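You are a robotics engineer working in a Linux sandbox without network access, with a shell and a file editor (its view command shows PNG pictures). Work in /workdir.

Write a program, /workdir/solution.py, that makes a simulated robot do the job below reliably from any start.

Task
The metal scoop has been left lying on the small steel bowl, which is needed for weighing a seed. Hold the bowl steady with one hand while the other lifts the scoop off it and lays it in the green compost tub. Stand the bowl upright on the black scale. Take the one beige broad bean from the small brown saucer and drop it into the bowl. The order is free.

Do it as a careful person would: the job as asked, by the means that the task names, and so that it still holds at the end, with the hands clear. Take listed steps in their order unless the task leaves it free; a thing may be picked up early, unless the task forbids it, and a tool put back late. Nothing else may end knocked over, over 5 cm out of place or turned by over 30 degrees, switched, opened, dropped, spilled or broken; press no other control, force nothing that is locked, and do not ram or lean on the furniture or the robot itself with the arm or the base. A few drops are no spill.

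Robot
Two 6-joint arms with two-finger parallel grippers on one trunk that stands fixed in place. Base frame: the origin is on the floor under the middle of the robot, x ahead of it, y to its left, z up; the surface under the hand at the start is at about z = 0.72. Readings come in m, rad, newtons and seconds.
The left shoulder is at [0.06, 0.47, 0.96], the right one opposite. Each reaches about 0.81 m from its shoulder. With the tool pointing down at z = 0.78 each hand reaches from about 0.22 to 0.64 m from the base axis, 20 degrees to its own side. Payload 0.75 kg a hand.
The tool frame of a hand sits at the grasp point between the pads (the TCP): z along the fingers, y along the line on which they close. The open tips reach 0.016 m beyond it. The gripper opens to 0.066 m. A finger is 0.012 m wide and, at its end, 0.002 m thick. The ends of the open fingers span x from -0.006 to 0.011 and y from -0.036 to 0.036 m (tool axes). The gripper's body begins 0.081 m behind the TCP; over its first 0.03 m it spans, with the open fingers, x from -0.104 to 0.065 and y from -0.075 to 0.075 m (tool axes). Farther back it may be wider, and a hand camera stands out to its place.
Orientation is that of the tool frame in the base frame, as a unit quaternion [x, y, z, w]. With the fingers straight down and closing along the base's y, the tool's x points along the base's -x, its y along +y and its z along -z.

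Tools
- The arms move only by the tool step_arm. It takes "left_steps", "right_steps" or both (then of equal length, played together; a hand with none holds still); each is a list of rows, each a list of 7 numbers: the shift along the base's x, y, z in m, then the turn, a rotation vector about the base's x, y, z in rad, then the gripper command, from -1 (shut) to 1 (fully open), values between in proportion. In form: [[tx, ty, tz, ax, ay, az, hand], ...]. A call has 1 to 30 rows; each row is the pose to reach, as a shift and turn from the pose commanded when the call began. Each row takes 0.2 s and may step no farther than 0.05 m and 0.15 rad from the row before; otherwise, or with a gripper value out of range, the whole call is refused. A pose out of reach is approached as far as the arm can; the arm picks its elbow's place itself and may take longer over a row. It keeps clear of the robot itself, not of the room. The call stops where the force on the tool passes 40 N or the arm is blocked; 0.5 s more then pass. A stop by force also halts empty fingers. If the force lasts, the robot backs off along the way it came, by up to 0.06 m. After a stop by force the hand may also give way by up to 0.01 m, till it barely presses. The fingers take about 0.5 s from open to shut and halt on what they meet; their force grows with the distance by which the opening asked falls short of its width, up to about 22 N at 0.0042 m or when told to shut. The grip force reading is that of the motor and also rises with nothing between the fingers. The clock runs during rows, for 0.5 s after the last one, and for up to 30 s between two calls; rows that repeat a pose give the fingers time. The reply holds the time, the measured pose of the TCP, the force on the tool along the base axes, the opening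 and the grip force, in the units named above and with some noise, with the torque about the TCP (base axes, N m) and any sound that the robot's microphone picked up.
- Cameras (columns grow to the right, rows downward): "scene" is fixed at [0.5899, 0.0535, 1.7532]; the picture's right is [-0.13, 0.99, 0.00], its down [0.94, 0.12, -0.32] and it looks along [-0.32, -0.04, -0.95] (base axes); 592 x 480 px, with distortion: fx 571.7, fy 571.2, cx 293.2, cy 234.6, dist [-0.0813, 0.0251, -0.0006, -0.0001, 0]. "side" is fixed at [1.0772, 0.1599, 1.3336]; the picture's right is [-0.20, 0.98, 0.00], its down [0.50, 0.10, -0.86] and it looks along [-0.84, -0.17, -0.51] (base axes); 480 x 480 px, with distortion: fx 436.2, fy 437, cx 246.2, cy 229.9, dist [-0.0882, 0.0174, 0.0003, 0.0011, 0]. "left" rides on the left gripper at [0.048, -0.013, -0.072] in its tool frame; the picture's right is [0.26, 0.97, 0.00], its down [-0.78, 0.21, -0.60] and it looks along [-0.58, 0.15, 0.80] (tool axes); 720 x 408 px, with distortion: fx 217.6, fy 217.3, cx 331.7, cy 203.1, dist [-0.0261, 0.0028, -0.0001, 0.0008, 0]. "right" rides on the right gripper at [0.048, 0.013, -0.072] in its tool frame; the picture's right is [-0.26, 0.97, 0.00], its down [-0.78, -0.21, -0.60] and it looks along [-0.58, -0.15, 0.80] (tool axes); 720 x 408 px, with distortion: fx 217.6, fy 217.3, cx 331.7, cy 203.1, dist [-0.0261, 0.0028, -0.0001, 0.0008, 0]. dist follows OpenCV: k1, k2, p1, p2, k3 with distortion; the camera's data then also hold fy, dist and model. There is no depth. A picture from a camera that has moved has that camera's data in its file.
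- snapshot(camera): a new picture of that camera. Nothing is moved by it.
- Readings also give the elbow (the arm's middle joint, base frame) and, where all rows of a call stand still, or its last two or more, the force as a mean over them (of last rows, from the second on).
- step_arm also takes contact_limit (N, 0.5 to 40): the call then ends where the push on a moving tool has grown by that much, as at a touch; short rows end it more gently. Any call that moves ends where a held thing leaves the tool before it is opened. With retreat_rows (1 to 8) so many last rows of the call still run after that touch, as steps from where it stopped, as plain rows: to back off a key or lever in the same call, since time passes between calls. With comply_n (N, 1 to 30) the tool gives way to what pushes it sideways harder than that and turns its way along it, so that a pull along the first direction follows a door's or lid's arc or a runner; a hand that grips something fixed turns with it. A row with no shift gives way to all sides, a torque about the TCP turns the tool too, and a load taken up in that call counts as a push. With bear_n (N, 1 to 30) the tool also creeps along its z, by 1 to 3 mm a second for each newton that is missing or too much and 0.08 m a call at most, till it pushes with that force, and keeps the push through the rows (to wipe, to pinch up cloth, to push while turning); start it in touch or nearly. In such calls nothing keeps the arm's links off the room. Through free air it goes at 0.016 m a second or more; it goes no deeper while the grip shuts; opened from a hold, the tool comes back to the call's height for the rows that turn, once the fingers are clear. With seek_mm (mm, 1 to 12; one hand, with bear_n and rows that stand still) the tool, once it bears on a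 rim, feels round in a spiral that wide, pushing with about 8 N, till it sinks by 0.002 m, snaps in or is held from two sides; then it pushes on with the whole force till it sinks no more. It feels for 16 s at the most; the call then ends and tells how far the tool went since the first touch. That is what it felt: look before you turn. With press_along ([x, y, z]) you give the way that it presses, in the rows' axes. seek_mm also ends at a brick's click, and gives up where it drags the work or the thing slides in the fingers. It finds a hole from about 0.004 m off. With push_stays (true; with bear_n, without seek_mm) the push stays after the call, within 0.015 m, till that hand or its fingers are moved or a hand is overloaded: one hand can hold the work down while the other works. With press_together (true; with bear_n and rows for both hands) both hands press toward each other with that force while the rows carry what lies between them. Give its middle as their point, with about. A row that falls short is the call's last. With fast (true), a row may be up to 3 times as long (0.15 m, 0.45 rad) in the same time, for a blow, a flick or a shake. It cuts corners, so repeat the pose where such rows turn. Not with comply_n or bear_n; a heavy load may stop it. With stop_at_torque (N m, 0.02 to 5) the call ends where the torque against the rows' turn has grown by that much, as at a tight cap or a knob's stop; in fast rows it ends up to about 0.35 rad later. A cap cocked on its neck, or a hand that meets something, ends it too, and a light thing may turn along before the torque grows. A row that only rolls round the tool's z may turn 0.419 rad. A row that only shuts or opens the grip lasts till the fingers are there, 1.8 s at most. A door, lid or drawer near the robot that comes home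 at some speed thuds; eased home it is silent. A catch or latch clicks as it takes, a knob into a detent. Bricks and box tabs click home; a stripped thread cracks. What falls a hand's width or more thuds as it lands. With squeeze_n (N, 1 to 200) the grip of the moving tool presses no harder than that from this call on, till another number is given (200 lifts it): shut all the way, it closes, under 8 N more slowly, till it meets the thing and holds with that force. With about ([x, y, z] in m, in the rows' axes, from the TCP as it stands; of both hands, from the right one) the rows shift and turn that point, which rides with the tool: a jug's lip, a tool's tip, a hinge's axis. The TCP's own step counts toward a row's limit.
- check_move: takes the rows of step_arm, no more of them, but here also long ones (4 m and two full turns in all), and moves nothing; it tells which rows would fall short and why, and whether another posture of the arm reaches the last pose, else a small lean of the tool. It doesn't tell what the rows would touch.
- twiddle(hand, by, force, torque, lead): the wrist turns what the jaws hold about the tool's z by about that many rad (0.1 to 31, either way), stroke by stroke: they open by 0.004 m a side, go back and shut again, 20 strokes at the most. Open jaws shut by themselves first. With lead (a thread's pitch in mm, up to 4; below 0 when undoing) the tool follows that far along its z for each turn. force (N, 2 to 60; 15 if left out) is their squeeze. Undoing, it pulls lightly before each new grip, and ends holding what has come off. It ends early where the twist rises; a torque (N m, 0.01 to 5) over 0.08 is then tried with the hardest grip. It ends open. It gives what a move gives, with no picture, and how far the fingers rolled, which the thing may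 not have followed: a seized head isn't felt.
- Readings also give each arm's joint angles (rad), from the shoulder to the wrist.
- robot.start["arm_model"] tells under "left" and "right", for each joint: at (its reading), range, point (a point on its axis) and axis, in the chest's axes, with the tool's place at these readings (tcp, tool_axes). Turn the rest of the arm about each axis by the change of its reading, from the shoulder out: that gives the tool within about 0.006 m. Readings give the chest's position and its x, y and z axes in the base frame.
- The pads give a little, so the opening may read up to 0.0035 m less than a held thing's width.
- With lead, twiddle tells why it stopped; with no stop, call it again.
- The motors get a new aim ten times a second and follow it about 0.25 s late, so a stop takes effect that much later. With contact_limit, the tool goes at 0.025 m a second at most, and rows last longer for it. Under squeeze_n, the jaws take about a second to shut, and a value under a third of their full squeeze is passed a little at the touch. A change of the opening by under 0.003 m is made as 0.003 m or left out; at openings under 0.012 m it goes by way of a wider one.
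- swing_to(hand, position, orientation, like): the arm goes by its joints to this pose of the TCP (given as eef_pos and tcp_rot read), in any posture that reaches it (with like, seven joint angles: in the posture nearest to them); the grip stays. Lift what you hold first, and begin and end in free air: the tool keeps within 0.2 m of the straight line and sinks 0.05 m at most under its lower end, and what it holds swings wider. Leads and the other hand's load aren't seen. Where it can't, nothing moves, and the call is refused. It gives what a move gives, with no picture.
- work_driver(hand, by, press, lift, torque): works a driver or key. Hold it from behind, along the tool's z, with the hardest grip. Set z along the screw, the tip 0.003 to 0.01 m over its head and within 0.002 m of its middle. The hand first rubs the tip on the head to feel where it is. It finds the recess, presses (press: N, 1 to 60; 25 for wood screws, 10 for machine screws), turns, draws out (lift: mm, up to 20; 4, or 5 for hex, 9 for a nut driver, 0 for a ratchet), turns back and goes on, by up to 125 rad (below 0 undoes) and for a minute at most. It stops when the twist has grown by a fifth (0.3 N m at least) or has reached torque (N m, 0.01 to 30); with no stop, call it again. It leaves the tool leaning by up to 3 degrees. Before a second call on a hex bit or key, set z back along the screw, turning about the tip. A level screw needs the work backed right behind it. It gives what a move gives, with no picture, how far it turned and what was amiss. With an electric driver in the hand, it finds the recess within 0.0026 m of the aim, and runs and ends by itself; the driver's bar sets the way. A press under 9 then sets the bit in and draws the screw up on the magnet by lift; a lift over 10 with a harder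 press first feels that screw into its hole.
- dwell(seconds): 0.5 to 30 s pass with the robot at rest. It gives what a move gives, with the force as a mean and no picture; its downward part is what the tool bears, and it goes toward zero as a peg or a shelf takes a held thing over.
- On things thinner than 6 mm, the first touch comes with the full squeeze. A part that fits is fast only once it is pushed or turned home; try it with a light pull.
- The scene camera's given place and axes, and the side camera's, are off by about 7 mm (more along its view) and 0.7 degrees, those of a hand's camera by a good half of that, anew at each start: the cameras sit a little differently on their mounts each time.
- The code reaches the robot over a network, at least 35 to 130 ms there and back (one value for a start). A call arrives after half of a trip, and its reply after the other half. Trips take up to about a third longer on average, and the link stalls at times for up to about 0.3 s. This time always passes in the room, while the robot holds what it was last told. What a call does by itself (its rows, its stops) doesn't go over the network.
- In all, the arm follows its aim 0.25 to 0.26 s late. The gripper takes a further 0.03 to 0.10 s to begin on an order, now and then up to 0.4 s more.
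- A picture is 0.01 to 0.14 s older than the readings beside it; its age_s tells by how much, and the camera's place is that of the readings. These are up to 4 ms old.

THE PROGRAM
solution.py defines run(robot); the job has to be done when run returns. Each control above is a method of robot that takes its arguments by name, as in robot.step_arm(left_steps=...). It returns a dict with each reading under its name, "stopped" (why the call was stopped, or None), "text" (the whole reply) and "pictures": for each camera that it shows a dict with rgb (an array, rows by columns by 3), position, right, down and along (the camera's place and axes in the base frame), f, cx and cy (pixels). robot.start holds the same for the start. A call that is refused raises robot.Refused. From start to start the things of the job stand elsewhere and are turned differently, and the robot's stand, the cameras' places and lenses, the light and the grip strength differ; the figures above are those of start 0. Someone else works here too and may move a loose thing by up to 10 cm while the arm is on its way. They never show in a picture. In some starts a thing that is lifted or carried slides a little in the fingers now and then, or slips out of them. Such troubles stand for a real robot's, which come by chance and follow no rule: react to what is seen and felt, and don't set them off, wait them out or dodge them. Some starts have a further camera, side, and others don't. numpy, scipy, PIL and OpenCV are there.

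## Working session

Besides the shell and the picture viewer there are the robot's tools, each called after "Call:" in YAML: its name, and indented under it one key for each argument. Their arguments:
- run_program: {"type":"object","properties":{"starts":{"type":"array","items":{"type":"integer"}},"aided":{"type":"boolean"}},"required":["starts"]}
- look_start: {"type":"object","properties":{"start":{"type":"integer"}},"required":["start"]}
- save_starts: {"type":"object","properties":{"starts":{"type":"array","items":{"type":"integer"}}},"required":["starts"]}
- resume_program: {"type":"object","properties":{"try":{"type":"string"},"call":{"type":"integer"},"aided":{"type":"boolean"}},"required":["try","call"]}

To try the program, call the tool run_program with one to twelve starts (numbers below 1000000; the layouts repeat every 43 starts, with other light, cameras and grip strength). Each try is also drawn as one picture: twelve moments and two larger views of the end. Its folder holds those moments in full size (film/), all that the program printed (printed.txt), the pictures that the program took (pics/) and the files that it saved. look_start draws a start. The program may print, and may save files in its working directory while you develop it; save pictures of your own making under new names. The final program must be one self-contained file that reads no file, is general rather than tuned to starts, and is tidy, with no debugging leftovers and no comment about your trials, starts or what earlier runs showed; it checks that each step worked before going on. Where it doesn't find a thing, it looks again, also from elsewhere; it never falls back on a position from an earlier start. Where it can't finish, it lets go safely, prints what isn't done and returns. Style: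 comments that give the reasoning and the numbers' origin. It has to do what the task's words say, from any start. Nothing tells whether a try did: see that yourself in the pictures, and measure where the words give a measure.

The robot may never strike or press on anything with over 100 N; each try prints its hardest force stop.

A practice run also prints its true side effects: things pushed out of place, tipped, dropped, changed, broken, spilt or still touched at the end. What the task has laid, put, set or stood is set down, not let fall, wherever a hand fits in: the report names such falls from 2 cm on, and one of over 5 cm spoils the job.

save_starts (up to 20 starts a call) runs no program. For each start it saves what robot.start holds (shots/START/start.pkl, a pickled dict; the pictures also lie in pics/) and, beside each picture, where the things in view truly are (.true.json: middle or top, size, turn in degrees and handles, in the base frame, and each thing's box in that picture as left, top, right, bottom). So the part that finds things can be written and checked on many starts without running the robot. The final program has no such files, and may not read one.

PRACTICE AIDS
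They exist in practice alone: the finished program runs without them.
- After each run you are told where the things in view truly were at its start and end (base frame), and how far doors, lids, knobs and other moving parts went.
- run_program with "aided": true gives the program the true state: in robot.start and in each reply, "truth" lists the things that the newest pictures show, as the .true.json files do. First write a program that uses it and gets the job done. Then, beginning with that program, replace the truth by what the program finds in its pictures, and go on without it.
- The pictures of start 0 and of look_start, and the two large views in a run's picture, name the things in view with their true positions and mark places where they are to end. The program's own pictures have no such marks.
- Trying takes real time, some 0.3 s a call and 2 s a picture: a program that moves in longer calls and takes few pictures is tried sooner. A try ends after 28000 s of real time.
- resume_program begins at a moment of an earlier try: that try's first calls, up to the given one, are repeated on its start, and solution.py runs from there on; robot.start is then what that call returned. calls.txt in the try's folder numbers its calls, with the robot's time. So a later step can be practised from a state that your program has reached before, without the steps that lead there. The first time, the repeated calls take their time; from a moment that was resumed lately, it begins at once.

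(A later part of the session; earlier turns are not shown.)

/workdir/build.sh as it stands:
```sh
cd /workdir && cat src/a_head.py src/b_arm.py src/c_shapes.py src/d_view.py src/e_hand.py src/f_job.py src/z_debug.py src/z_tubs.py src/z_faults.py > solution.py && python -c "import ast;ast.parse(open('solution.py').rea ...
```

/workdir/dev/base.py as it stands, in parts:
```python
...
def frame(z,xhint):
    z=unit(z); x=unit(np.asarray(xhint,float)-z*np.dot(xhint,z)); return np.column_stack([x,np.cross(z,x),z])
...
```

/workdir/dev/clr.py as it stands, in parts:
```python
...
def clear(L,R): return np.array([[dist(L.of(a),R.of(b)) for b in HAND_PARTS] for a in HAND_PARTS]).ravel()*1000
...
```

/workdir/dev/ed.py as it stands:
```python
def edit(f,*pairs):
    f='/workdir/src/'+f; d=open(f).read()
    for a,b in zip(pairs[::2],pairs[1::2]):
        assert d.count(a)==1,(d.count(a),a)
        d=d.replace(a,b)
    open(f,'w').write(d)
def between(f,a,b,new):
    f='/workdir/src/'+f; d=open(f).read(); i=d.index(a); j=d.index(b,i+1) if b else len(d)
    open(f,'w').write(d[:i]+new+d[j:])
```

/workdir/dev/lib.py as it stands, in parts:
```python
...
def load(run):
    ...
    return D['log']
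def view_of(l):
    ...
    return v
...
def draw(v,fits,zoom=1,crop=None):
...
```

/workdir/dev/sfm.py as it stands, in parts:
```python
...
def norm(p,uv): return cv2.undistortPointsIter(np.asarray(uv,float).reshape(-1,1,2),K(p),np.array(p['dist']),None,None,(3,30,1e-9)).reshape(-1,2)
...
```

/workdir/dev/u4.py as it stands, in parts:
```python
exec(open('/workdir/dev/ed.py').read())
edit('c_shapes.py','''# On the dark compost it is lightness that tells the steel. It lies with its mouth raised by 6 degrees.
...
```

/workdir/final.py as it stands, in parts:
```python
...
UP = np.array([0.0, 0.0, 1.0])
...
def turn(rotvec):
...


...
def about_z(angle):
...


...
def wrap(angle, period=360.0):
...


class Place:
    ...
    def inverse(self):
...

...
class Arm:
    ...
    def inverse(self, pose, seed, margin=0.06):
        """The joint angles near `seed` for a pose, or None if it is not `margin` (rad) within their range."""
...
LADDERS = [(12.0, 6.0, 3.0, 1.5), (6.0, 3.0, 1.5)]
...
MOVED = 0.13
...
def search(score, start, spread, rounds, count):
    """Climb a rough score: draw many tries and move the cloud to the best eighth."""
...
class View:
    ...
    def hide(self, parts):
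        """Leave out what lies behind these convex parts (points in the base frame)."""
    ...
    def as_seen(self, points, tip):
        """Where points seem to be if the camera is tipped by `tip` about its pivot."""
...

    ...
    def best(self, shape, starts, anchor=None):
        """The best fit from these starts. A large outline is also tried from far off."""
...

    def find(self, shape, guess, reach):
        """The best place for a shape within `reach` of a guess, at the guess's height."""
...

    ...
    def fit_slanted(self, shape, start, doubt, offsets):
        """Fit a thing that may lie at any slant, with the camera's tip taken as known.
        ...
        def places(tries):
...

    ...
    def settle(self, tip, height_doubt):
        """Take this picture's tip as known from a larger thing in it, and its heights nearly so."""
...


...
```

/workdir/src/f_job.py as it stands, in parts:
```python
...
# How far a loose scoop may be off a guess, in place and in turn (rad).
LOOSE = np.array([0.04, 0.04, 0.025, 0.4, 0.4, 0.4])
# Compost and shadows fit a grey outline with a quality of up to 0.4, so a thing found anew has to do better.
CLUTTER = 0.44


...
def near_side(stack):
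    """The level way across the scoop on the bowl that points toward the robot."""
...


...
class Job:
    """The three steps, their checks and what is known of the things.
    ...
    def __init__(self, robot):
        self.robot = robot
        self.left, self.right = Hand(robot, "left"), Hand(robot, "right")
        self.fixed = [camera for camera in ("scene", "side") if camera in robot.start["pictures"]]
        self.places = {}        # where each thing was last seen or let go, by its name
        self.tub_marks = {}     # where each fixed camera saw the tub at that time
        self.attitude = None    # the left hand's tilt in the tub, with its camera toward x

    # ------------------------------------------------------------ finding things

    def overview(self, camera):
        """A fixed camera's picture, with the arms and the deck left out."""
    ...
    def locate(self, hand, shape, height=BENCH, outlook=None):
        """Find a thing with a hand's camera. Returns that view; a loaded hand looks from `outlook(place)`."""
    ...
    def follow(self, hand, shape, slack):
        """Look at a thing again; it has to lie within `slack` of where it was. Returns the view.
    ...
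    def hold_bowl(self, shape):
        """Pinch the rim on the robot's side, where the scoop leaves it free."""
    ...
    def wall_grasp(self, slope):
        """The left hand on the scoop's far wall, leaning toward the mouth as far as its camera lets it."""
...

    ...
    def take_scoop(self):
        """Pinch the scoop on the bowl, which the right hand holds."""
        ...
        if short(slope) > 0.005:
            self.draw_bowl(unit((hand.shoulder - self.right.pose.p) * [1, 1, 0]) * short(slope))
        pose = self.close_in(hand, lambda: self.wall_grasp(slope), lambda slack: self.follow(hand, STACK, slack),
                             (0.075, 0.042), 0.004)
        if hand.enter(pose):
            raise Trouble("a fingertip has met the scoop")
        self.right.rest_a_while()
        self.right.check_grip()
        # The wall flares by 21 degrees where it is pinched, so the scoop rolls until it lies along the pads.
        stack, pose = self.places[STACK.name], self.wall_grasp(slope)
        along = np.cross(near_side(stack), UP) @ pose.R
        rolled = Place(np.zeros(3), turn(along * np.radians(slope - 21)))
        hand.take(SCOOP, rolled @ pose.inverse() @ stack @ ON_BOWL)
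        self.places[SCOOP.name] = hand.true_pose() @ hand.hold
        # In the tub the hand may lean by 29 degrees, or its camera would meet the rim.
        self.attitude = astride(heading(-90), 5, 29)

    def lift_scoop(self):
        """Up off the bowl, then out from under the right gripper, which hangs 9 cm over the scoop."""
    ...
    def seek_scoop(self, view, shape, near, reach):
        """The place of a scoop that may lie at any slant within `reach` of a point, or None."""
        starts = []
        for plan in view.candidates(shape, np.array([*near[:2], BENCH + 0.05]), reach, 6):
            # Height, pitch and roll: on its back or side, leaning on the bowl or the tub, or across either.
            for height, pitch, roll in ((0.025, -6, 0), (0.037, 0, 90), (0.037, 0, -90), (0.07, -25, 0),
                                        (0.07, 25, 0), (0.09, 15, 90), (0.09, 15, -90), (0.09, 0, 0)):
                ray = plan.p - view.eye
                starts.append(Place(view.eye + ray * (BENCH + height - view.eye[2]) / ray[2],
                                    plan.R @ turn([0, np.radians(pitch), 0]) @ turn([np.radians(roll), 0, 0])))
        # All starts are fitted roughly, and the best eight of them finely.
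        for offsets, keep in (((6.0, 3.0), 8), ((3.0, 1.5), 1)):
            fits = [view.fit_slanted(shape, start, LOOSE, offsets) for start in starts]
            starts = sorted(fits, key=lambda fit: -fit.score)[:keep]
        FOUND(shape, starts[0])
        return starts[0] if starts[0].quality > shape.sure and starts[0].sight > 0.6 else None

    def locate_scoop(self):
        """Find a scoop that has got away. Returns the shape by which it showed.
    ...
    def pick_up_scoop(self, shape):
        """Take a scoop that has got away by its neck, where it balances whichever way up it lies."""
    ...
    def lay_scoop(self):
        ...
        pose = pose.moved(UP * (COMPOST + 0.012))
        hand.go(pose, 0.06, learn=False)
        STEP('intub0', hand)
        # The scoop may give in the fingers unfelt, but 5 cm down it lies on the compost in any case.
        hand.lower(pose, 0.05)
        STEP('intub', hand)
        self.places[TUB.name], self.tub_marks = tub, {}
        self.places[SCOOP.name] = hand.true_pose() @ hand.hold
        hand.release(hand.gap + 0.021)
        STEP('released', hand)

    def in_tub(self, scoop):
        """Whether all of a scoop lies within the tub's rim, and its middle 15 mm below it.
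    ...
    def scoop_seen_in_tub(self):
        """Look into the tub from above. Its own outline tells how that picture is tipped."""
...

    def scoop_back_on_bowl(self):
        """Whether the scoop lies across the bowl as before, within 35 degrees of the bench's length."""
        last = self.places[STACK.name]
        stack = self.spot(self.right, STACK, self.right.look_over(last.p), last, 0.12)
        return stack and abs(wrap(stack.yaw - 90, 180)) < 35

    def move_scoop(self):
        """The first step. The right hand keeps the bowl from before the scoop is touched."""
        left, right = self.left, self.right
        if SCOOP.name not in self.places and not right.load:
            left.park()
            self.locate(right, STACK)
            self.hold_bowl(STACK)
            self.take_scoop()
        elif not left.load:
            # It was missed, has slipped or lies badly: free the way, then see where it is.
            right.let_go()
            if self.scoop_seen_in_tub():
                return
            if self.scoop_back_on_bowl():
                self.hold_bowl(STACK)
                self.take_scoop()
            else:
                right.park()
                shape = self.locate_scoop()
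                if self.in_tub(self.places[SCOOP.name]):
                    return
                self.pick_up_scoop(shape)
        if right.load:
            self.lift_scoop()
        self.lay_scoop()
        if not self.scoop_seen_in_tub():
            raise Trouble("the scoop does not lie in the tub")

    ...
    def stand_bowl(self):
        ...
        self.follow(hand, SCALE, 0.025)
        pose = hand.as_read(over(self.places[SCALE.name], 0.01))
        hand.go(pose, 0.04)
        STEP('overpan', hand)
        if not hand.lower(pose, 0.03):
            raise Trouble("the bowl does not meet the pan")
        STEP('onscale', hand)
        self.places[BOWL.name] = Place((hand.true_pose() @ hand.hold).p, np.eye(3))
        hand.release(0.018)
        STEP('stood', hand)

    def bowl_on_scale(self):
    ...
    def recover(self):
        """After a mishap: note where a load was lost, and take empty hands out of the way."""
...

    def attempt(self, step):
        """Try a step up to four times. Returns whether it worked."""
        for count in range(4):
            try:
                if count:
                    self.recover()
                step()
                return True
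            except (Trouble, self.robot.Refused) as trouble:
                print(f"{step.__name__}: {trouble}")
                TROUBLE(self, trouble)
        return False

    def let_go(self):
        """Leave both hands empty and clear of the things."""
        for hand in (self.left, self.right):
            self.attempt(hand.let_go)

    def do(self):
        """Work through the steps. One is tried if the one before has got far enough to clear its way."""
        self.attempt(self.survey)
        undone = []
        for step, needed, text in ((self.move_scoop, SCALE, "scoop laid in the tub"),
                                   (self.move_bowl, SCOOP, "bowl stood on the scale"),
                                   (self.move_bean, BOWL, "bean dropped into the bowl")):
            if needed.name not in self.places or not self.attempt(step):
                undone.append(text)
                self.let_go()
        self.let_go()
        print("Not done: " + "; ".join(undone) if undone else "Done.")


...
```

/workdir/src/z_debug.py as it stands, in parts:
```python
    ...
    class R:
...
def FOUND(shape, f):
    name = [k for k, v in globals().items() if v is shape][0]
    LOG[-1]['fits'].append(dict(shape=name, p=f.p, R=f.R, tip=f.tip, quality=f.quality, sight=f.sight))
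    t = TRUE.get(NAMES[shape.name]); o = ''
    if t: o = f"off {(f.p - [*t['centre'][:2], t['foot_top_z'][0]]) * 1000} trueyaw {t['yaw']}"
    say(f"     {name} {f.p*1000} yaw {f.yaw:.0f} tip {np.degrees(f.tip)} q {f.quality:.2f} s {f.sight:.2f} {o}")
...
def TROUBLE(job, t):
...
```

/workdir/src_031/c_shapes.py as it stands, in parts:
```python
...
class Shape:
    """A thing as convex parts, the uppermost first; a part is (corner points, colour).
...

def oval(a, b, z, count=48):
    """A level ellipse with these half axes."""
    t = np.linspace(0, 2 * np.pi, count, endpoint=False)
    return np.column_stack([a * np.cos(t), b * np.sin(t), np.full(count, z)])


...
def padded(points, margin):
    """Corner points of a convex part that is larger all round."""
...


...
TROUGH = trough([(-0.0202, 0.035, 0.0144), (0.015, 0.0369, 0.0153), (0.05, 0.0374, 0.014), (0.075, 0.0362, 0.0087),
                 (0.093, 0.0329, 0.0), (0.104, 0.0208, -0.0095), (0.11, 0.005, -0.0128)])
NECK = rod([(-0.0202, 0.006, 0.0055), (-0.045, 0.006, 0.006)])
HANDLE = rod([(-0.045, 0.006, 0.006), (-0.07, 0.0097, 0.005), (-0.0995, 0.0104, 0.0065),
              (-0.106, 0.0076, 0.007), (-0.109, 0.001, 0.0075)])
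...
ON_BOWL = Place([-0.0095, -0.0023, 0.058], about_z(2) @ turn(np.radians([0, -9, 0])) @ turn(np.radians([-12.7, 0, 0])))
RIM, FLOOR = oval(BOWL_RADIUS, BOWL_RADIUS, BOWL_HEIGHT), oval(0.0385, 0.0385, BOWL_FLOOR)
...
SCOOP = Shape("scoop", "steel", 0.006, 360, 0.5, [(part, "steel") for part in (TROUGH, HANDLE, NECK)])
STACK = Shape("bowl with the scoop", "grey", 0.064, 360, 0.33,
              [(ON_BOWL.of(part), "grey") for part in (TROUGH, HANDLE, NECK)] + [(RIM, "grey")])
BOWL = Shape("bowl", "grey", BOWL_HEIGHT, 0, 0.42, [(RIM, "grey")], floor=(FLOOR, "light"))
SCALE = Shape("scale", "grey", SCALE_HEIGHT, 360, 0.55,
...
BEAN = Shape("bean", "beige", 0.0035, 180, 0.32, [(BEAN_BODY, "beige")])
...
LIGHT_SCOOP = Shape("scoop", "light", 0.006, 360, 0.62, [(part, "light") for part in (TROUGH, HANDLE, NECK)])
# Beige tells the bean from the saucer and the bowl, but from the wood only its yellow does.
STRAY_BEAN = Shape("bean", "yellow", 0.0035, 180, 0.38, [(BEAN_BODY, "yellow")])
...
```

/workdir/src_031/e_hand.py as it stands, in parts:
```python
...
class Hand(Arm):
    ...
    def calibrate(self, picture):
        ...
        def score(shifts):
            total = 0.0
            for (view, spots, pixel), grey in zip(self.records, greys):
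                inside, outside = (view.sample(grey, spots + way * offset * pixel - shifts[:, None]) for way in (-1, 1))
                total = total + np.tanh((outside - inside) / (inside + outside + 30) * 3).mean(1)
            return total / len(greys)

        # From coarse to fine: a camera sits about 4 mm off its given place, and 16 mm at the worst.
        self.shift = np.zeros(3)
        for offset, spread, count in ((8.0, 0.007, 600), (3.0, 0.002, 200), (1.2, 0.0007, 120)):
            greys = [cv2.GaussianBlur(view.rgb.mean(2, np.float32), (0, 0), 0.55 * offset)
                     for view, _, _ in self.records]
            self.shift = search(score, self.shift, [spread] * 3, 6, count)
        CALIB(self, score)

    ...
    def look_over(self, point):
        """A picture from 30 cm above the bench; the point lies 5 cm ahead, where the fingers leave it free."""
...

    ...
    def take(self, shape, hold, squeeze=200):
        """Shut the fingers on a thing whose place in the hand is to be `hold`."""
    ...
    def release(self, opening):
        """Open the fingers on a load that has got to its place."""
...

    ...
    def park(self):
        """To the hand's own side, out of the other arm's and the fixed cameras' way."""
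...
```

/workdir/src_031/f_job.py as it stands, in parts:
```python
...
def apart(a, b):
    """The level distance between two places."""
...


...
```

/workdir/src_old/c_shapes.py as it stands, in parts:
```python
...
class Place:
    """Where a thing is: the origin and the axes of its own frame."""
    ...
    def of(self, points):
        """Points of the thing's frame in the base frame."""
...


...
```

View /tmp/v.png

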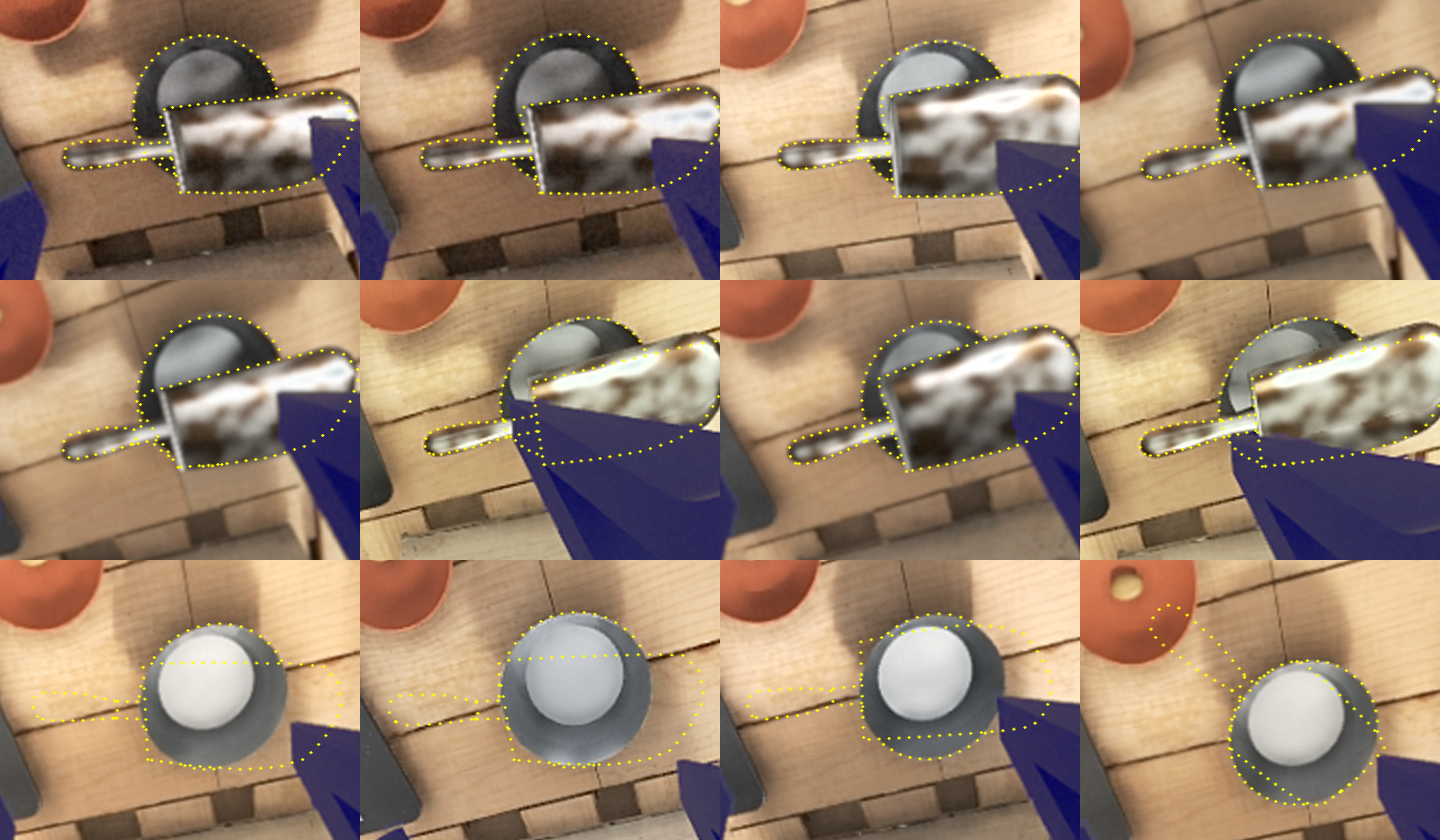

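```bash
cd /workdir && python - <<'EOF'
import re,glob,numpy as np
np.set_printoptions(precision=1,suppress=True)
n=0
for f in sorted(glob.glob('runs/0[23]*/out.txt')):
    t=open(f).read()
    for side in ('left','right'):
        M=re.findall(r'look %s shift \[(.*?)\] cq (\S+)'%side,t)
        if not M: continue
        S=np.array([[float(x) for x in m[0].split()] for m in M]); q=np.array([float(m[1]) for m in M]); n+=1
        d=np.linalg.norm(S-np.median(S,0),axis=1)
        if d.max()>2.5: print(f[5:-8],side,len(S),'n off',(d>2.5).sum(),'median',np.median(S,0),np.median(q),'worst',S[d.argmax()],q[d.argmax()],'at',np.nonzero(d>2.5)[0][:8])
print(n)
EOF
for r in 014_start7 014_start9 016_start20 017_start7; do echo $r; grep -E "^ +(LIGHT_)?SCOOP" runs/$r/out.txt | head -8 | cut -c1-130; done
```

```text
021_start46 left 6 n off 2 median [-2.5  3.5  1.4] 0.45999999999999996 worst [-4.9  0.1  6.3] 0.41 at [0 1]
021_start53 left 5 n off 1 median [ 0.7 -0.8 -0.7] 0.65 worst [-1.5  1.6  7.2] 0.49 at [0]
021_start57 left 7 n off 1 median [-0.6 -2.8 -2. ] 0.62 worst [-2.1 -0.5  4.6] 0.41 at [0]
022_start100 left 5 n off 1 median [-4.5 -1.6 -0.3] 0.6 worst [-6.3  0.8  4.9] 0.57 at [0]
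022_start110 left 5 n off 1 median [ 6.1 -0.9 -6.1] 0.62 worst [3.9 1.4 0.4] 0.51 at [0]
022_start113 left 5 n off 1 median [-5.4 -2.8 -1.3] 0.56 worst [-7.2 -0.4  6.2] 0.44 at [0]
022_start87 left 6 n off 2 median [-6.   1.9  3.5] 0.54 worst [-8.1  4.7 10.7] 0.45 at [0 2]
022_start97 left 5 n off 1 median [-0.8 -1.  -4. ] 0.64 worst [-2.8  1.5  2.5] 0.54 at [0]
022_start98 left 5 n off 2 median [-7.   0.1 10.9] 0.53 worst [-9.2  2.9 16.3] 0.41 at [0 1]
022_start99 left 6 n off 1 median [1.2 2.4 1. ] 0.62 worst [-3.2  0.2  9.9] 0.48 at [0]
023_start132 left 6 n off 1 median [1.9 0.7 5.8] 0.605 worst [-4.3  1.2 22.8] 0.5 at [0]
023_start132 right 19 n off 1 median [ 3.7  1.7 -0.7] 0.63 worst [ 1.5 -0.8  5.8] 0.53 at [1]
023_start133 left 6 n off 1 median [2.8 1.7 2.6] 0.55 worst [0.7 4.5 9.7] 0.48 at [0]
023_start134 left 5 n off 2 median [-1.4  2.7  2.1] 0.56 worst [-3.   5.   7.8] 0.58 at [0 2]
023_start136 left 6 n off 2 median [-6.5  6.3 12.2] 0.45 worst [-8.1  5.2 18.7] 0.51 at [0 1]
023_start137 left 5 n off 1 median [-4.  -1.2 -4.5] 0.56 worst [-8.1 -3.1  9.2] 0.46 at [0]
023_start138 left 6 n off 1 median [-9.8  2.2 16.6] 0.49 worst [-10.4   3.8  20. ] 0.43 at [0]
023_start98 left 5 n off 1 median [-6.9 -0.2 10.5] 0.56 worst [-9.2  2.9 16.3] 0.42 at [0]
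030_start2003 left 5 n off 1 median [-0.1  0.6  0.7] 0.59 worst [-2.1  3.1  7.2] 0.48 at [0]
030_start41 left 6 n off 1 median [ 2.7  1.6 -0.3] 0.575 worst [0.2 4.5 4.6] 0.41 at [0]
033_start9031 left 10 n off 1 median [-5.9  2.1  0.1] 0.58 worst [-7.6  3.3  4.9] 0.55 at [8]
033_start92 left 23 n off 20 median [-7.5  2.1  9.8] 0.47 worst [-8.3  3.5 14.7] 0.38 at [0 1 3 4 5 6 7 9]
56
014_start7
     LIGHT_SCOOP [513.1 227.7 767.4] yaw -99 tip [-0.5 -3.7] q 0.46 s 0.77 off [76.1 50.7 37.4] trueyaw -83.0
     SCOOP [387.    9.9 750.2] yaw -72 tip [10.3  8.6] q 0.56 s 1.00 off [ -50.  -167.1   20.2] trueyaw -83.0
     SCOOP [395.7   5.8 733.2] yaw -75 tip [-0.1  0.7] q 0.50 s 0.96 off [ -41.3 -171.2    3.2] trueyaw -83.0
     SCOOP [391.5   8.9 734.6] yaw -78 tip [-2.7 -3. ] q 0.50 s 0.88 off [ -45.5 -168.1    4.6] trueyaw -83.0
     SCOOP [393.9   6.2 727.6] yaw -75 tip [-3.3  0.4] q 0.45 s 0.84 off [ -43.1 -170.8   -1.4] trueyaw -83.0
     LIGHT_SCOOP [566.6 188.9 767.5] yaw 10 tip [-0.9 -3.6] q 0.38 s 0.66 off [130.6  10.9  39.5] trueyaw -84.0
     SCOOP [341.5 128.3 781.7] yaw -95 tip [ 0.4 -0.3] q 0.44 s 1.00 off [-94.5 -49.7  53.7] trueyaw -84.0
     SCOOP [338.6 116.6 802.3] yaw -102 tip [-8.6 -2.5] q 0.33 s 0.81 off [-97.4 -61.4  74.3] trueyaw -84.0
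014_start9
     LIGHT_SCOOP [380.7 272.3 766.8] yaw -78 tip [ 3.  -3.3] q 0.45 s 1.00 off [-3.3 68.3 35.8] trueyaw -91.0
     SCOOP [396.5 283.5 748.9] yaw -80 tip [-5.8  3.1] q 0.48 s 1.00 off [12.5 79.5 17.9] trueyaw -91.0
     SCOOP [405.7 272.2 735.2] yaw -88 tip [0.4 1.4] q 0.47 s 1.00 off [21.7 68.2  4.2] trueyaw -91.0
     SCOOP [397.2 275.1 736.4] yaw -81 tip [ 3.5 -2.2] q 0.39 s 0.86 off [11.2 70.1  5.4] trueyaw -92.0
     SCOOP [399.1 271.1 738.7] yaw -74 tip [8.6 2.1] q 0.38 s 0.86 off [12.1 65.1  7.7] trueyaw -93.0
     LIGHT_SCOOP [404.  198.1 758.5] yaw 104 tip [ 3.2 -3.6] q 0.57 s 0.86 off [17.  -7.9 28.5] trueyaw -93.0
     SCOOP [412.3 213.5 770.6] yaw 95 tip [-13.9  -4.7] q 0.76 s 1.00 off [25.3  7.5 40.6] trueyaw -93.0
     SCOOP [397.5 204.4 782.2] yaw 90 tip [0.9 0.7] q 0.71 s 0.72 off [10.5 -1.6 52.2] trueyaw -93.0
016_start20
     LIGHT_SCOOP [266.6 317.1 766.4] yaw 30 tip [-1.1 -1.4] q 0.50 s 1.00 off [14.6 19.1 33.4] trueyaw -154.0
     LIGHT_SCOOP [266.8 304.3 760.4] yaw 15 tip [-0.6 -0.9] q 0.48 s 0.94 off [14.8  7.3 27.4] trueyaw -155.0
     SCOOP [272.1 302.8 763.6] yaw 19 tip [0.8 0.8] q 0.56 s 1.00 off [20.1  5.8 31.6] trueyaw -155.0
     SCOOP [267.6 309.2 764.4] yaw 21 tip [2.  1.4] q 0.56 s 1.00 off [15.6 12.2 32.4] trueyaw -155.0
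     SCOOP [275.6 309.5 750.3] yaw 19 tip [-4.4 -3. ] q 0.49 s 0.90 off [23.6 12.5 18.3] trueyaw -155.0
     SCOOP [270.4 312.8 750.3] yaw 22 tip [1.8 1.3] q 0.45 s 0.82 off [18.4 15.8 18.3] trueyaw -155.0
017_start7
     LIGHT_SCOOP [384.6 199.9 788.2] yaw 87 tip [-0.4 -3.7] q 0.66 s 0.93 off [-10.4  -3.1  57.2] trueyaw -92.0
     SCOOP [385.  204.8 800.1] yaw 86 tip [-0.4 -3.7] q 0.61 s 1.00 off [-10.    1.8  69.1] trueyaw -92.0
     LIGHT_SCOOP [387.3 262.3 763. ] yaw -92 tip [-0.4 -3.7] q 0.56 s 1.00 off [-7.7 59.3 32. ] trueyaw -92.0
     SCOOP [390.3 203.5 796.5] yaw 87 tip [-0.4 -3.7] q 0.61 s 0.81 off [-4.7  0.5 65.5] trueyaw -92.0
     SCOOP [393.3 202.2 795.9] yaw 88 tip [-0.4 -3.7] q 0.59 s 0.73 off [-1.7 -0.8 64.9] trueyaw -92.0
     SCOOP [394.7 202.3 795.2] yaw 88 tip [-0.4 -3.7] q 0.56 s 0.70 off [-0.3 -0.7 64.2] trueyaw -92.0
     LIGHT_SCOOP [347.3 252.4 750.9] yaw 55 tip [-0.9 -3.5] q 0.83 s 1.00 off [-9.7 -3.6 23.9] trueyaw -123.0
```

```bash
cd /workdir && cat runs/0[23]*/out.txt runs/01[679]*/out.txt | grep -E "^ +LIGHT_SCOOP" | awk '{for(i=1;i<=NF;i++){if($i=="q")q=$(i+1); if($i=="s")s=$(i+1)}; if(q>0.62) print s}' | sort -n | uniq -c | head; grep -n "STACK\|ON_BOWL" src/f_job.py
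```

```text
      1 0.93
      1 0.94
     46 1.00
106:        found = view.track(shape, last, slack if shape is STACK and self.right.load else MOVED)
146:            outward = near_side(bowl) if shape is STACK else heading(side)
164:        scoop, far = self.places[STACK.name] @ ON_BOWL, -near_side(self.places[STACK.name])
173:        self.places[STACK.name] = self.places[STACK.name].moved(shift)
182:        self.follow(hand, STACK, 0.07)      # the two hands' readings differ by up to 5 cm
193:        pose = self.close_in(hand, lambda: self.wall_grasp(slope), lambda slack: self.follow(hand, STACK, slack),
200:        stack, pose = self.places[STACK.name], self.wall_grasp(slope)
203:        hand.take(SCOOP, rolled @ pose.inverse() @ stack @ ON_BOWL)
239:        hand, tub, bowl = self.left, self.places[TUB.name].p, self.places[STACK.name].p
241:        last = self.places.get(SCOOP.name, self.places[STACK.name] @ ON_BOWL).p
376:        last = self.places[STACK.name]
377:        stack = self.spot(self.right, STACK, self.right.look_over(last.p), last, 0.12)
385:            self.locate(right, STACK)
386:            self.hold_bowl(STACK)
394:                self.hold_bowl(STACK)
461:                self.places.setdefault(BOWL.name, self.places[STACK.name])
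```

```bash
cd /workdir && python - <<'EOF'
exec(open('dev/ed.py').read())
edit('c_shapes.py',
'''def oval(a, b, z, count=48):''','''class Stack(Shape):
    """The bowl with the scoop on it; `lie` is the scoop's place in the bowl's frame."""

    def __init__(self, lie):
        parts = [lie.of(corners) for corners, _ in SCOOP.parts] + [RIM]
        super().__init__("bowl with the scoop", "grey", 0.064, 360, 0.33, [(part, "grey") for part in parts])
        self.lie = lie


def oval(a, b, z, count=48):''',
'''STACK = Shape("bowl with the scoop", "grey", 0.064, 360, 0.33,
              [(ON_BOWL.of(part), "grey") for part in (TROUGH, HANDLE, NECK)] + [(RIM, "grey")])
''','''STACK = Stack(ON_BOWL)
''')
edit('e_hand.py',
'''        self.shift = np.zeros(3)
        for offset, spread''','''        shift = np.zeros(3)
        for offset, spread''',
'''            self.shift = search(score, self.shift, [spread] * 3, 6, count)
''','''            shift = search(score, shift, [spread] * 3, 6, count)
        # The search may catch on a shadow's edge, so the old place stands unless it is bettered.
        self.shift = max((shift, self.shift), key=lambda shift: score(shift[None])[0])
''')
edit('f_job.py',
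'''LOOSE = np.array([0.04, 0.04, 0.025, 0.4, 0.4, 0.4])
''','''LOOSE = np.array([0.04, 0.04, 0.025, 0.4, 0.4, 0.4])
# The same for one that lies askew on the bowl: the rim keeps its height and pitch, but lets it roll.
ASKEW = np.array([0.02, 0.02, 0.003, 0.15, 0.5, 0.3])
''',
'''        self.attitude = None    # the left hand's tilt in the tub, with its camera toward x
''','''        self.attitude = None    # the left hand's tilt in the tub, with its camera toward x
        self.stack = STACK      # the bowl with the scoop, as that lies on it
        self.set_down = set()   # the shapes that have been let go at their goal
        self.failures = 0       # of the step in hand
''',
"slack if shape is STACK and self.right.load else MOVED","slack if shape is self.stack and self.right.load else MOVED",
"near_side(bowl) if shape is STACK else","near_side(bowl) if shape is self.stack else",
"self.places[STACK.name] @ ON_BOWL, -near_side","self.places[STACK.name] @ self.stack.lie, -near_side",
"self.follow(hand, STACK, 0.07)      #","self.follow(hand, self.stack, 0.07)     #",
'''lambda slack: self.follow(hand, STACK, slack),
                             (0.075''','''lambda slack: self.follow(hand, self.stack, slack),
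                             (0.075''',
'''        # The wall flares by 21 degrees where it is pinched, so the scoop rolls until it lies along the pads.
        stack, pose = self.places[STACK.name], self.wall_grasp(slope)
        along = np.cross(near_side(stack), UP) @ pose.R
        rolled = Place(np.zeros(3), turn(along * np.radians(slope - 21)))
        hand.take(SCOOP, rolled @ pose.inverse() @ stack @ ON_BOWL)
''','''        # A level scoop's wall flares by 34 degrees where it is pinched; the scoop rolls till that lies along the pads.
        stack, pose = self.places[STACK.name], self.wall_grasp(slope)
        scoop, near = stack @ self.stack.lie, near_side(stack)
        flare = np.radians(34) + np.arcsin(scoop.R[2, 1]) * np.sign(near @ scoop.R[:, 1])
        rolled = Place(np.zeros(3), turn(np.cross(near, UP) @ pose.R * (np.radians(slope) - flare)))
        hand.take(SCOOP, rolled @ pose.inverse() @ scoop)
''',
'''        return starts[0] if starts[0].quality > shape.sure and starts[0].sight > 0.6 else None
''','''        # Any straight edge fits one side of it, so four fifths of the outline have to be in sight.
        return starts[0] if starts[0].quality > shape.sure and starts[0].sight > 0.8 else None
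''',
'''        hand.release(hand.gap + 0.021)
''','''        hand.release(hand.gap + 0.021)
        self.set_down.add(SCOOP)
''',
'''        hand.release(0.018)
''','''        hand.release(0.018)
        self.set_down.add(BOWL)
''')
between('f_job.py','    def scoop_back_on_bowl(self):','        if right.load:\n            self.lift_scoop()',
'''    def scoop_on_bowl(self):
        """Whether the scoop lies on the bowl, within 35 degrees of the bench's length. Notes how it lies."""
        last, shape = self.places[STACK.name], STACK
        view = self.right.look_over(last.p + [0.035, 0, 0])
        stack = view.find(STACK, last, 0.12)
        FOUND(STACK, stack)
        # Lying as at first it fits with 0.48 or more. Otherwise scoop and bowl are fitted one by one.
        if stack.quality < 0.47:
            view.settle(stack.tip, 0.002)
            starts = [stack @ ON_BOWL @ Place(np.zeros(3), turn([roll, 0, 0])) for roll in (-0.4, 0, 0.4)]
            scoop = max((view.fit_slanted(SCOOP, start, ASKEW, LADDERS[1]) for start in starts),
                        key=lambda fit: fit.score)
            FOUND(SCOOP, scoop)
            view.hide([view.as_seen(padded(scoop.of(corners), 0.002), view.tip) for corners, _ in SCOOP.parts])
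            stack = view.best(BOWL, [Place(stack.p, about_z(scoop.yaw))])
            FOUND(BOWL, stack)
            # The scoop's outline gets a quality of 0.5 on itself, and a third on the bare bowl.
            if scoop.quality < 0.42 or apart(scoop, stack) > 0.035:
                return False
            shape = Stack(stack.inverse() @ scoop)
        self.stack, self.places[STACK.name], self.right.tip = shape, stack, stack.tip
        return abs(wrap(stack.yaw - 90, 180)) < 35

    def move_scoop(self):
        """The first step. The right hand keeps the bowl from before the scoop is touched."""
        left, right = self.left, self.right
        if STACK.name not in self.places or (SCOOP.name not in self.places and self.failures < 2):
            if not right.load:
                left.park()
                self.locate(right, STACK)
                self.hold_bowl(STACK)
            self.take_scoop()
        elif not left.load:
            # It was missed twice, has slipped or lies badly: free the way, then see where it is.
            right.let_go()
            if self.scoop_seen_in_tub():
                return
            if self.scoop_on_bowl():
                self.hold_bowl(self.stack)
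                self.take_scoop()
            else:
                right.park()
                shape = self.locate_scoop()
                if self.in_tub(self.places[SCOOP.name]):
                    return
                self.pick_up_scoop(shape)
''')
between('f_job.py','    def attempt(self, step):','    def let_go(self):',
'''    def attempt(self, step):
        """Try a step up to five times. Returns whether it worked."""
        for count in range(5):
            self.failures = count
            try:
                if count:
                    self.recover()
                step()
                return True
            except (Trouble, self.robot.Refused) as trouble:
                print(f"{step.__name__}: {trouble}")
                TROUBLE(self, trouble)
        return False

''')
between('f_job.py','    def do(self):','        self.let_go()\n        print("Not done',
'''    def do(self):
        """Work through the steps. After one that fails, go on only if its thing has at least been set down."""
        ready, undone = self.attempt(self.survey), []
        for step, shape, text in ((self.move_scoop, SCOOP, "scoop laid in the tub"),
                                  (self.move_bowl, BOWL, "bowl stood on the scale"),
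                                  (self.move_bean, BEAN, "bean dropped into the bowl")):
            if not (ready and self.attempt(step)):
                undone.append(text)
                ready = shape in self.set_down
                self.let_go()
''')
edit('z_debug.py',"name = [k for k, v in globals().items() if v is shape][0]","name = ([k for k, v in globals().items() if v is shape] + ['STACK'])[0]")
EOF
python dev/strip.py
cat > /tmp/t.py <<'EOF'
exec(open('/workdir/dev/lib.py').read())
log=[]
FOUND=lambda s,f:log.append('%s %.2f/%.2f'%(s.name[:9],f.quality,f.sight))
S=[('014_start8',24),('014_start8',31),('017_start4',26),('033_start92',23),('033_start92',33),('033_start9031',22),('033_start92',7),('033_start9031',7),('014_start7',26),('014_start9',26),('016_start20',43),('017_start7',28)]
ims=[]; cache={}
for run,i in S:
    L=cache.setdefault(run,None) or load(run); cache[run]=L; l=L[i]; log.clear()
    d,s=l['truth']['weighing dish'],l['truth']['compost scoop']
    J=Job.__new__(Job); J.stack=STACK; J.right=types.SimpleNamespace(look_over=lambda p:view_of(l)); J.places={STACK.name:Place([*d['centre'][:2],.72],about_z(90))}
    r=J.scoop_on_bowl(); st=J.places[STACK.name]; sc=st@J.stack.lie; near=near_side(st)
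    print(run,i,r,log,'rel',(sc.p-st.p)*1000,'true',(np.array(s['centre'])-[*d['centre'][:2],.72])*1000,'flare %.0f'%np.degrees(np.radians(34)+np.arcsin(sc.R[2,1])*np.sign(near@sc.R[:,1])))
    ims.append(draw(view_of(l),[(J.stack,st)],2,(360,280)))
cv2.imwrite('/tmp/v.png',np.vstack([np.hstack(ims[k:k+4]) for k in (0,4)]))
EOF
python /tmp/t.py
```

```text
unused ['__matmul__']
long [] 1608 lines
014_start8 24 True ['bowl with 0.44/0.92', 'scoop 0.54/0.90', 'bowl 0.61/0.48'] rel [14.1 -6.8 57.5] true [12. -5. 60.] flare 51
014_start8 31 True ['bowl with 0.43/0.92', 'scoop 0.54/0.90', 'bowl 0.65/0.48'] rel [13.  -8.2 57.8] true [12. -5. 60.] flare 49
017_start4 26 True ['bowl with 0.52/0.90'] rel [ 1.4 -9.7 58. ] true [ 5. -7. 58.] flare 21
033_start92 23 True ['bowl with 0.44/0.90', 'scoop 0.53/0.87', 'bowl 0.69/0.41'] rel [  9.  -18.4  58.3] true [  8. -12.  59.] flare 57
033_start92 33 True ['bowl with 0.43/0.91', 'scoop 0.53/0.88', 'bowl 0.74/0.40'] rel [  8.5 -19.1  58.6] true [  8. -12.  59.] flare 57
033_start9031 22 True ['bowl with 0.48/0.67'] rel [ 3.2 -9.2 58. ] true [  6. -10.  58.] flare 21
033_start92 7 True ['bowl with 0.58/0.92'] rel [ 3.  -9.3 58. ] true [ 0. -9. 58.] flare 21
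033_start9031 7 True ['bowl with 0.54/0.75'] rel [ 2.8 -9.4 58. ] true [ 0. -9. 58.] flare 21
014_start7 26 False ['bowl with 0.36/0.92', 'scoop 0.24/0.92', 'bowl 0.71/0.26'] rel [ 2.3 -9.5 58. ] true [ 33. 175.  87.] flare 21
014_start9 26 False ['bowl with 0.35/0.97', 'scoop 0.24/1.00', 'bowl 0.66/0.30'] rel [ 2.3 -9.5 58. ] true [-19. 252.  74.] flare 21
016_start20 43 False ['bowl with 0.35/0.78', 'scoop 0.47/0.76', 'bowl 0.72/0.15'] rel [17.8 19.9 58.7] true [-103.  296.   79.] flare 37
017_start7 28 False ['bowl with 0.35/0.92', 'scoop 0.33/0.97', 'bowl 0.78/0.17'] rel [ 2.3 -9.5 58. ] true [ -9. 203.  75.] flare 21
```

```bash
cd /workdir && python - <<'EOF'
exec(open('dev/ed.py').read())
edit('c_shapes.py',
'''# Beige tells the bean''','''# The bare bowl passes for the scoop's body, but nothing round it for the handle.
SCOOP_HANDLE = Shape("scoop", "grey", 0.006, 360, 0.36, [(HANDLE, "grey")])
# Beige tells the bean''')
between('f_job.py','    def scoop_on_bowl(self):','    def move_scoop(self):',
'''    def fit_askew(self, view, rough):
        """Fit the scoop and the bowl under it one by one. Returns their shape and place, or None for a bare bowl."""
        view.settle(rough.tip, 0.002)
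        starts = [rough @ ON_BOWL @ Place(np.zeros(3), turn([roll, 0, 0])) for roll in (-0.4, 0, 0.4)]
        scoop = max((view.fit_slanted(SCOOP, start, ASKEW, LADDERS[1]) for start in starts), key=lambda fit: fit.score)
        handle = view.fit_slanted(SCOOP_HANDLE, scoop, ASKEW / 10, (1.5,))
        FOUND(SCOOP, scoop)
        FOUND(SCOOP_HANDLE, handle)
        view.hide([view.as_seen(padded(scoop.of(corners), 0.002), view.tip) for corners, _ in SCOOP.parts])
        bowl = view.best(BOWL, [Place(rough.p, about_z(scoop.yaw))])
        FOUND(BOWL, bowl)
        # With its middle 35 mm from the bowl's, the scoop would tip off the rim.
        on_bowl = handle.quality > SCOOP_HANDLE.sure and apart(scoop, bowl) < 0.035
        return (Stack(bowl.inverse() @ scoop), bowl) if on_bowl else None

    def scoop_on_bowl(self):
        """Whether the scoop lies on the bowl, within 35 degrees of the bench's length. Notes how it lies."""
        last = self.places[STACK.name]
        view = self.right.look_over(last.p + [0.035, 0, 0])
        rough = view.find(STACK, last, 0.12)
        FOUND(STACK, rough)
        # Lying as at first it fits with a quality of 0.48 or more.
        found = (STACK, rough) if rough.quality > 0.47 else self.fit_askew(view, rough)
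        if not found or abs(wrap(found[1].yaw - 90, 180)) > 35:
            return False
        self.stack, self.places[STACK.name] = found
        self.right.tip = rough.tip
        return True

''')
EOF
python dev/strip.py; python /tmp/t.py
```

```text
unused ['__matmul__']
long [] 1615 lines
014_start8 24 True ['bowl with 0.44/0.92', 'scoop 0.54/0.90', 'scoop 0.50/1.00', 'bowl 0.61/0.48'] rel [14.1 -6.8 57.5] true [12. -5. 60.] flare 51
014_start8 31 True ['bowl with 0.43/0.92', 'scoop 0.54/0.90', 'scoop 0.50/1.00', 'bowl 0.65/0.48'] rel [13.  -8.2 57.8] true [12. -5. 60.] flare 49
017_start4 26 True ['bowl with 0.52/0.90'] rel [ 1.4 -9.7 58. ] true [ 5. -7. 58.] flare 21
033_start92 23 True ['bowl with 0.44/0.90', 'scoop 0.53/0.87', 'scoop 0.53/1.00', 'bowl 0.69/0.41'] rel [  9.  -18.4  58.3] true [  8. -12.  59.] flare 57
033_start92 33 True ['bowl with 0.43/0.91', 'scoop 0.53/0.88', 'scoop 0.54/1.00', 'bowl 0.74/0.40'] rel [  8.5 -19.1  58.6] true [  8. -12.  59.] flare 57
033_start9031 22 True ['bowl with 0.48/0.67'] rel [ 3.2 -9.2 58. ] true [  6. -10.  58.] flare 21
033_start92 7 True ['bowl with 0.58/0.92'] rel [ 3.  -9.3 58. ] true [ 0. -9. 58.] flare 21
033_start9031 7 True ['bowl with 0.54/0.75'] rel [ 2.8 -9.4 58. ] true [ 0. -9. 58.] flare 21
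014_start7 26 False ['bowl with 0.36/0.92', 'scoop 0.24/0.92', 'scoop 0.18/1.00', 'bowl 0.71/0.26'] rel [ 2.3 -9.5 58. ] true [ 33. 175.  87.] flare 21
014_start9 26 False ['bowl with 0.35/0.97', 'scoop 0.24/1.00', 'scoop 0.21/1.00', 'bowl 0.66/0.30'] rel [ 2.3 -9.5 58. ] true [-19. 252.  74.] flare 21
016_start20 43 False ['bowl with 0.35/0.78', 'scoop 0.47/0.76', 'scoop 0.08/0.36', 'bowl 0.72/0.15'] rel [ 2.3 -9.5 58. ] true [-103.  296.   79.] flare 21
017_start7 28 False ['bowl with 0.35/0.92', 'scoop 0.33/0.97', 'scoop 0.12/1.00', 'bowl 0.78/0.17'] rel [ 2.3 -9.5 58. ] true [ -9. 203.  75.] flare 21
```

```bash
cd /workdir && cat > src/z_faults.py <<'EOF'
FAULTS = {6: [('at scoop', 'raise'), ('at scoop', 'raise')], 8: [('scooplift', 'drop')], 4: [('held scoop', 'drop', [0, 0, 0.02])],
          13: [('held scoop', 'drop', [0, 0.004, 0.03])], 17: [('scooplift', 'drop')], 24: [('scooplift', 'drop', [0.005, 0.02, 0.015])]}
EOF
sh build.sh
```

```text
 1741 11238 90064 solution.py
```

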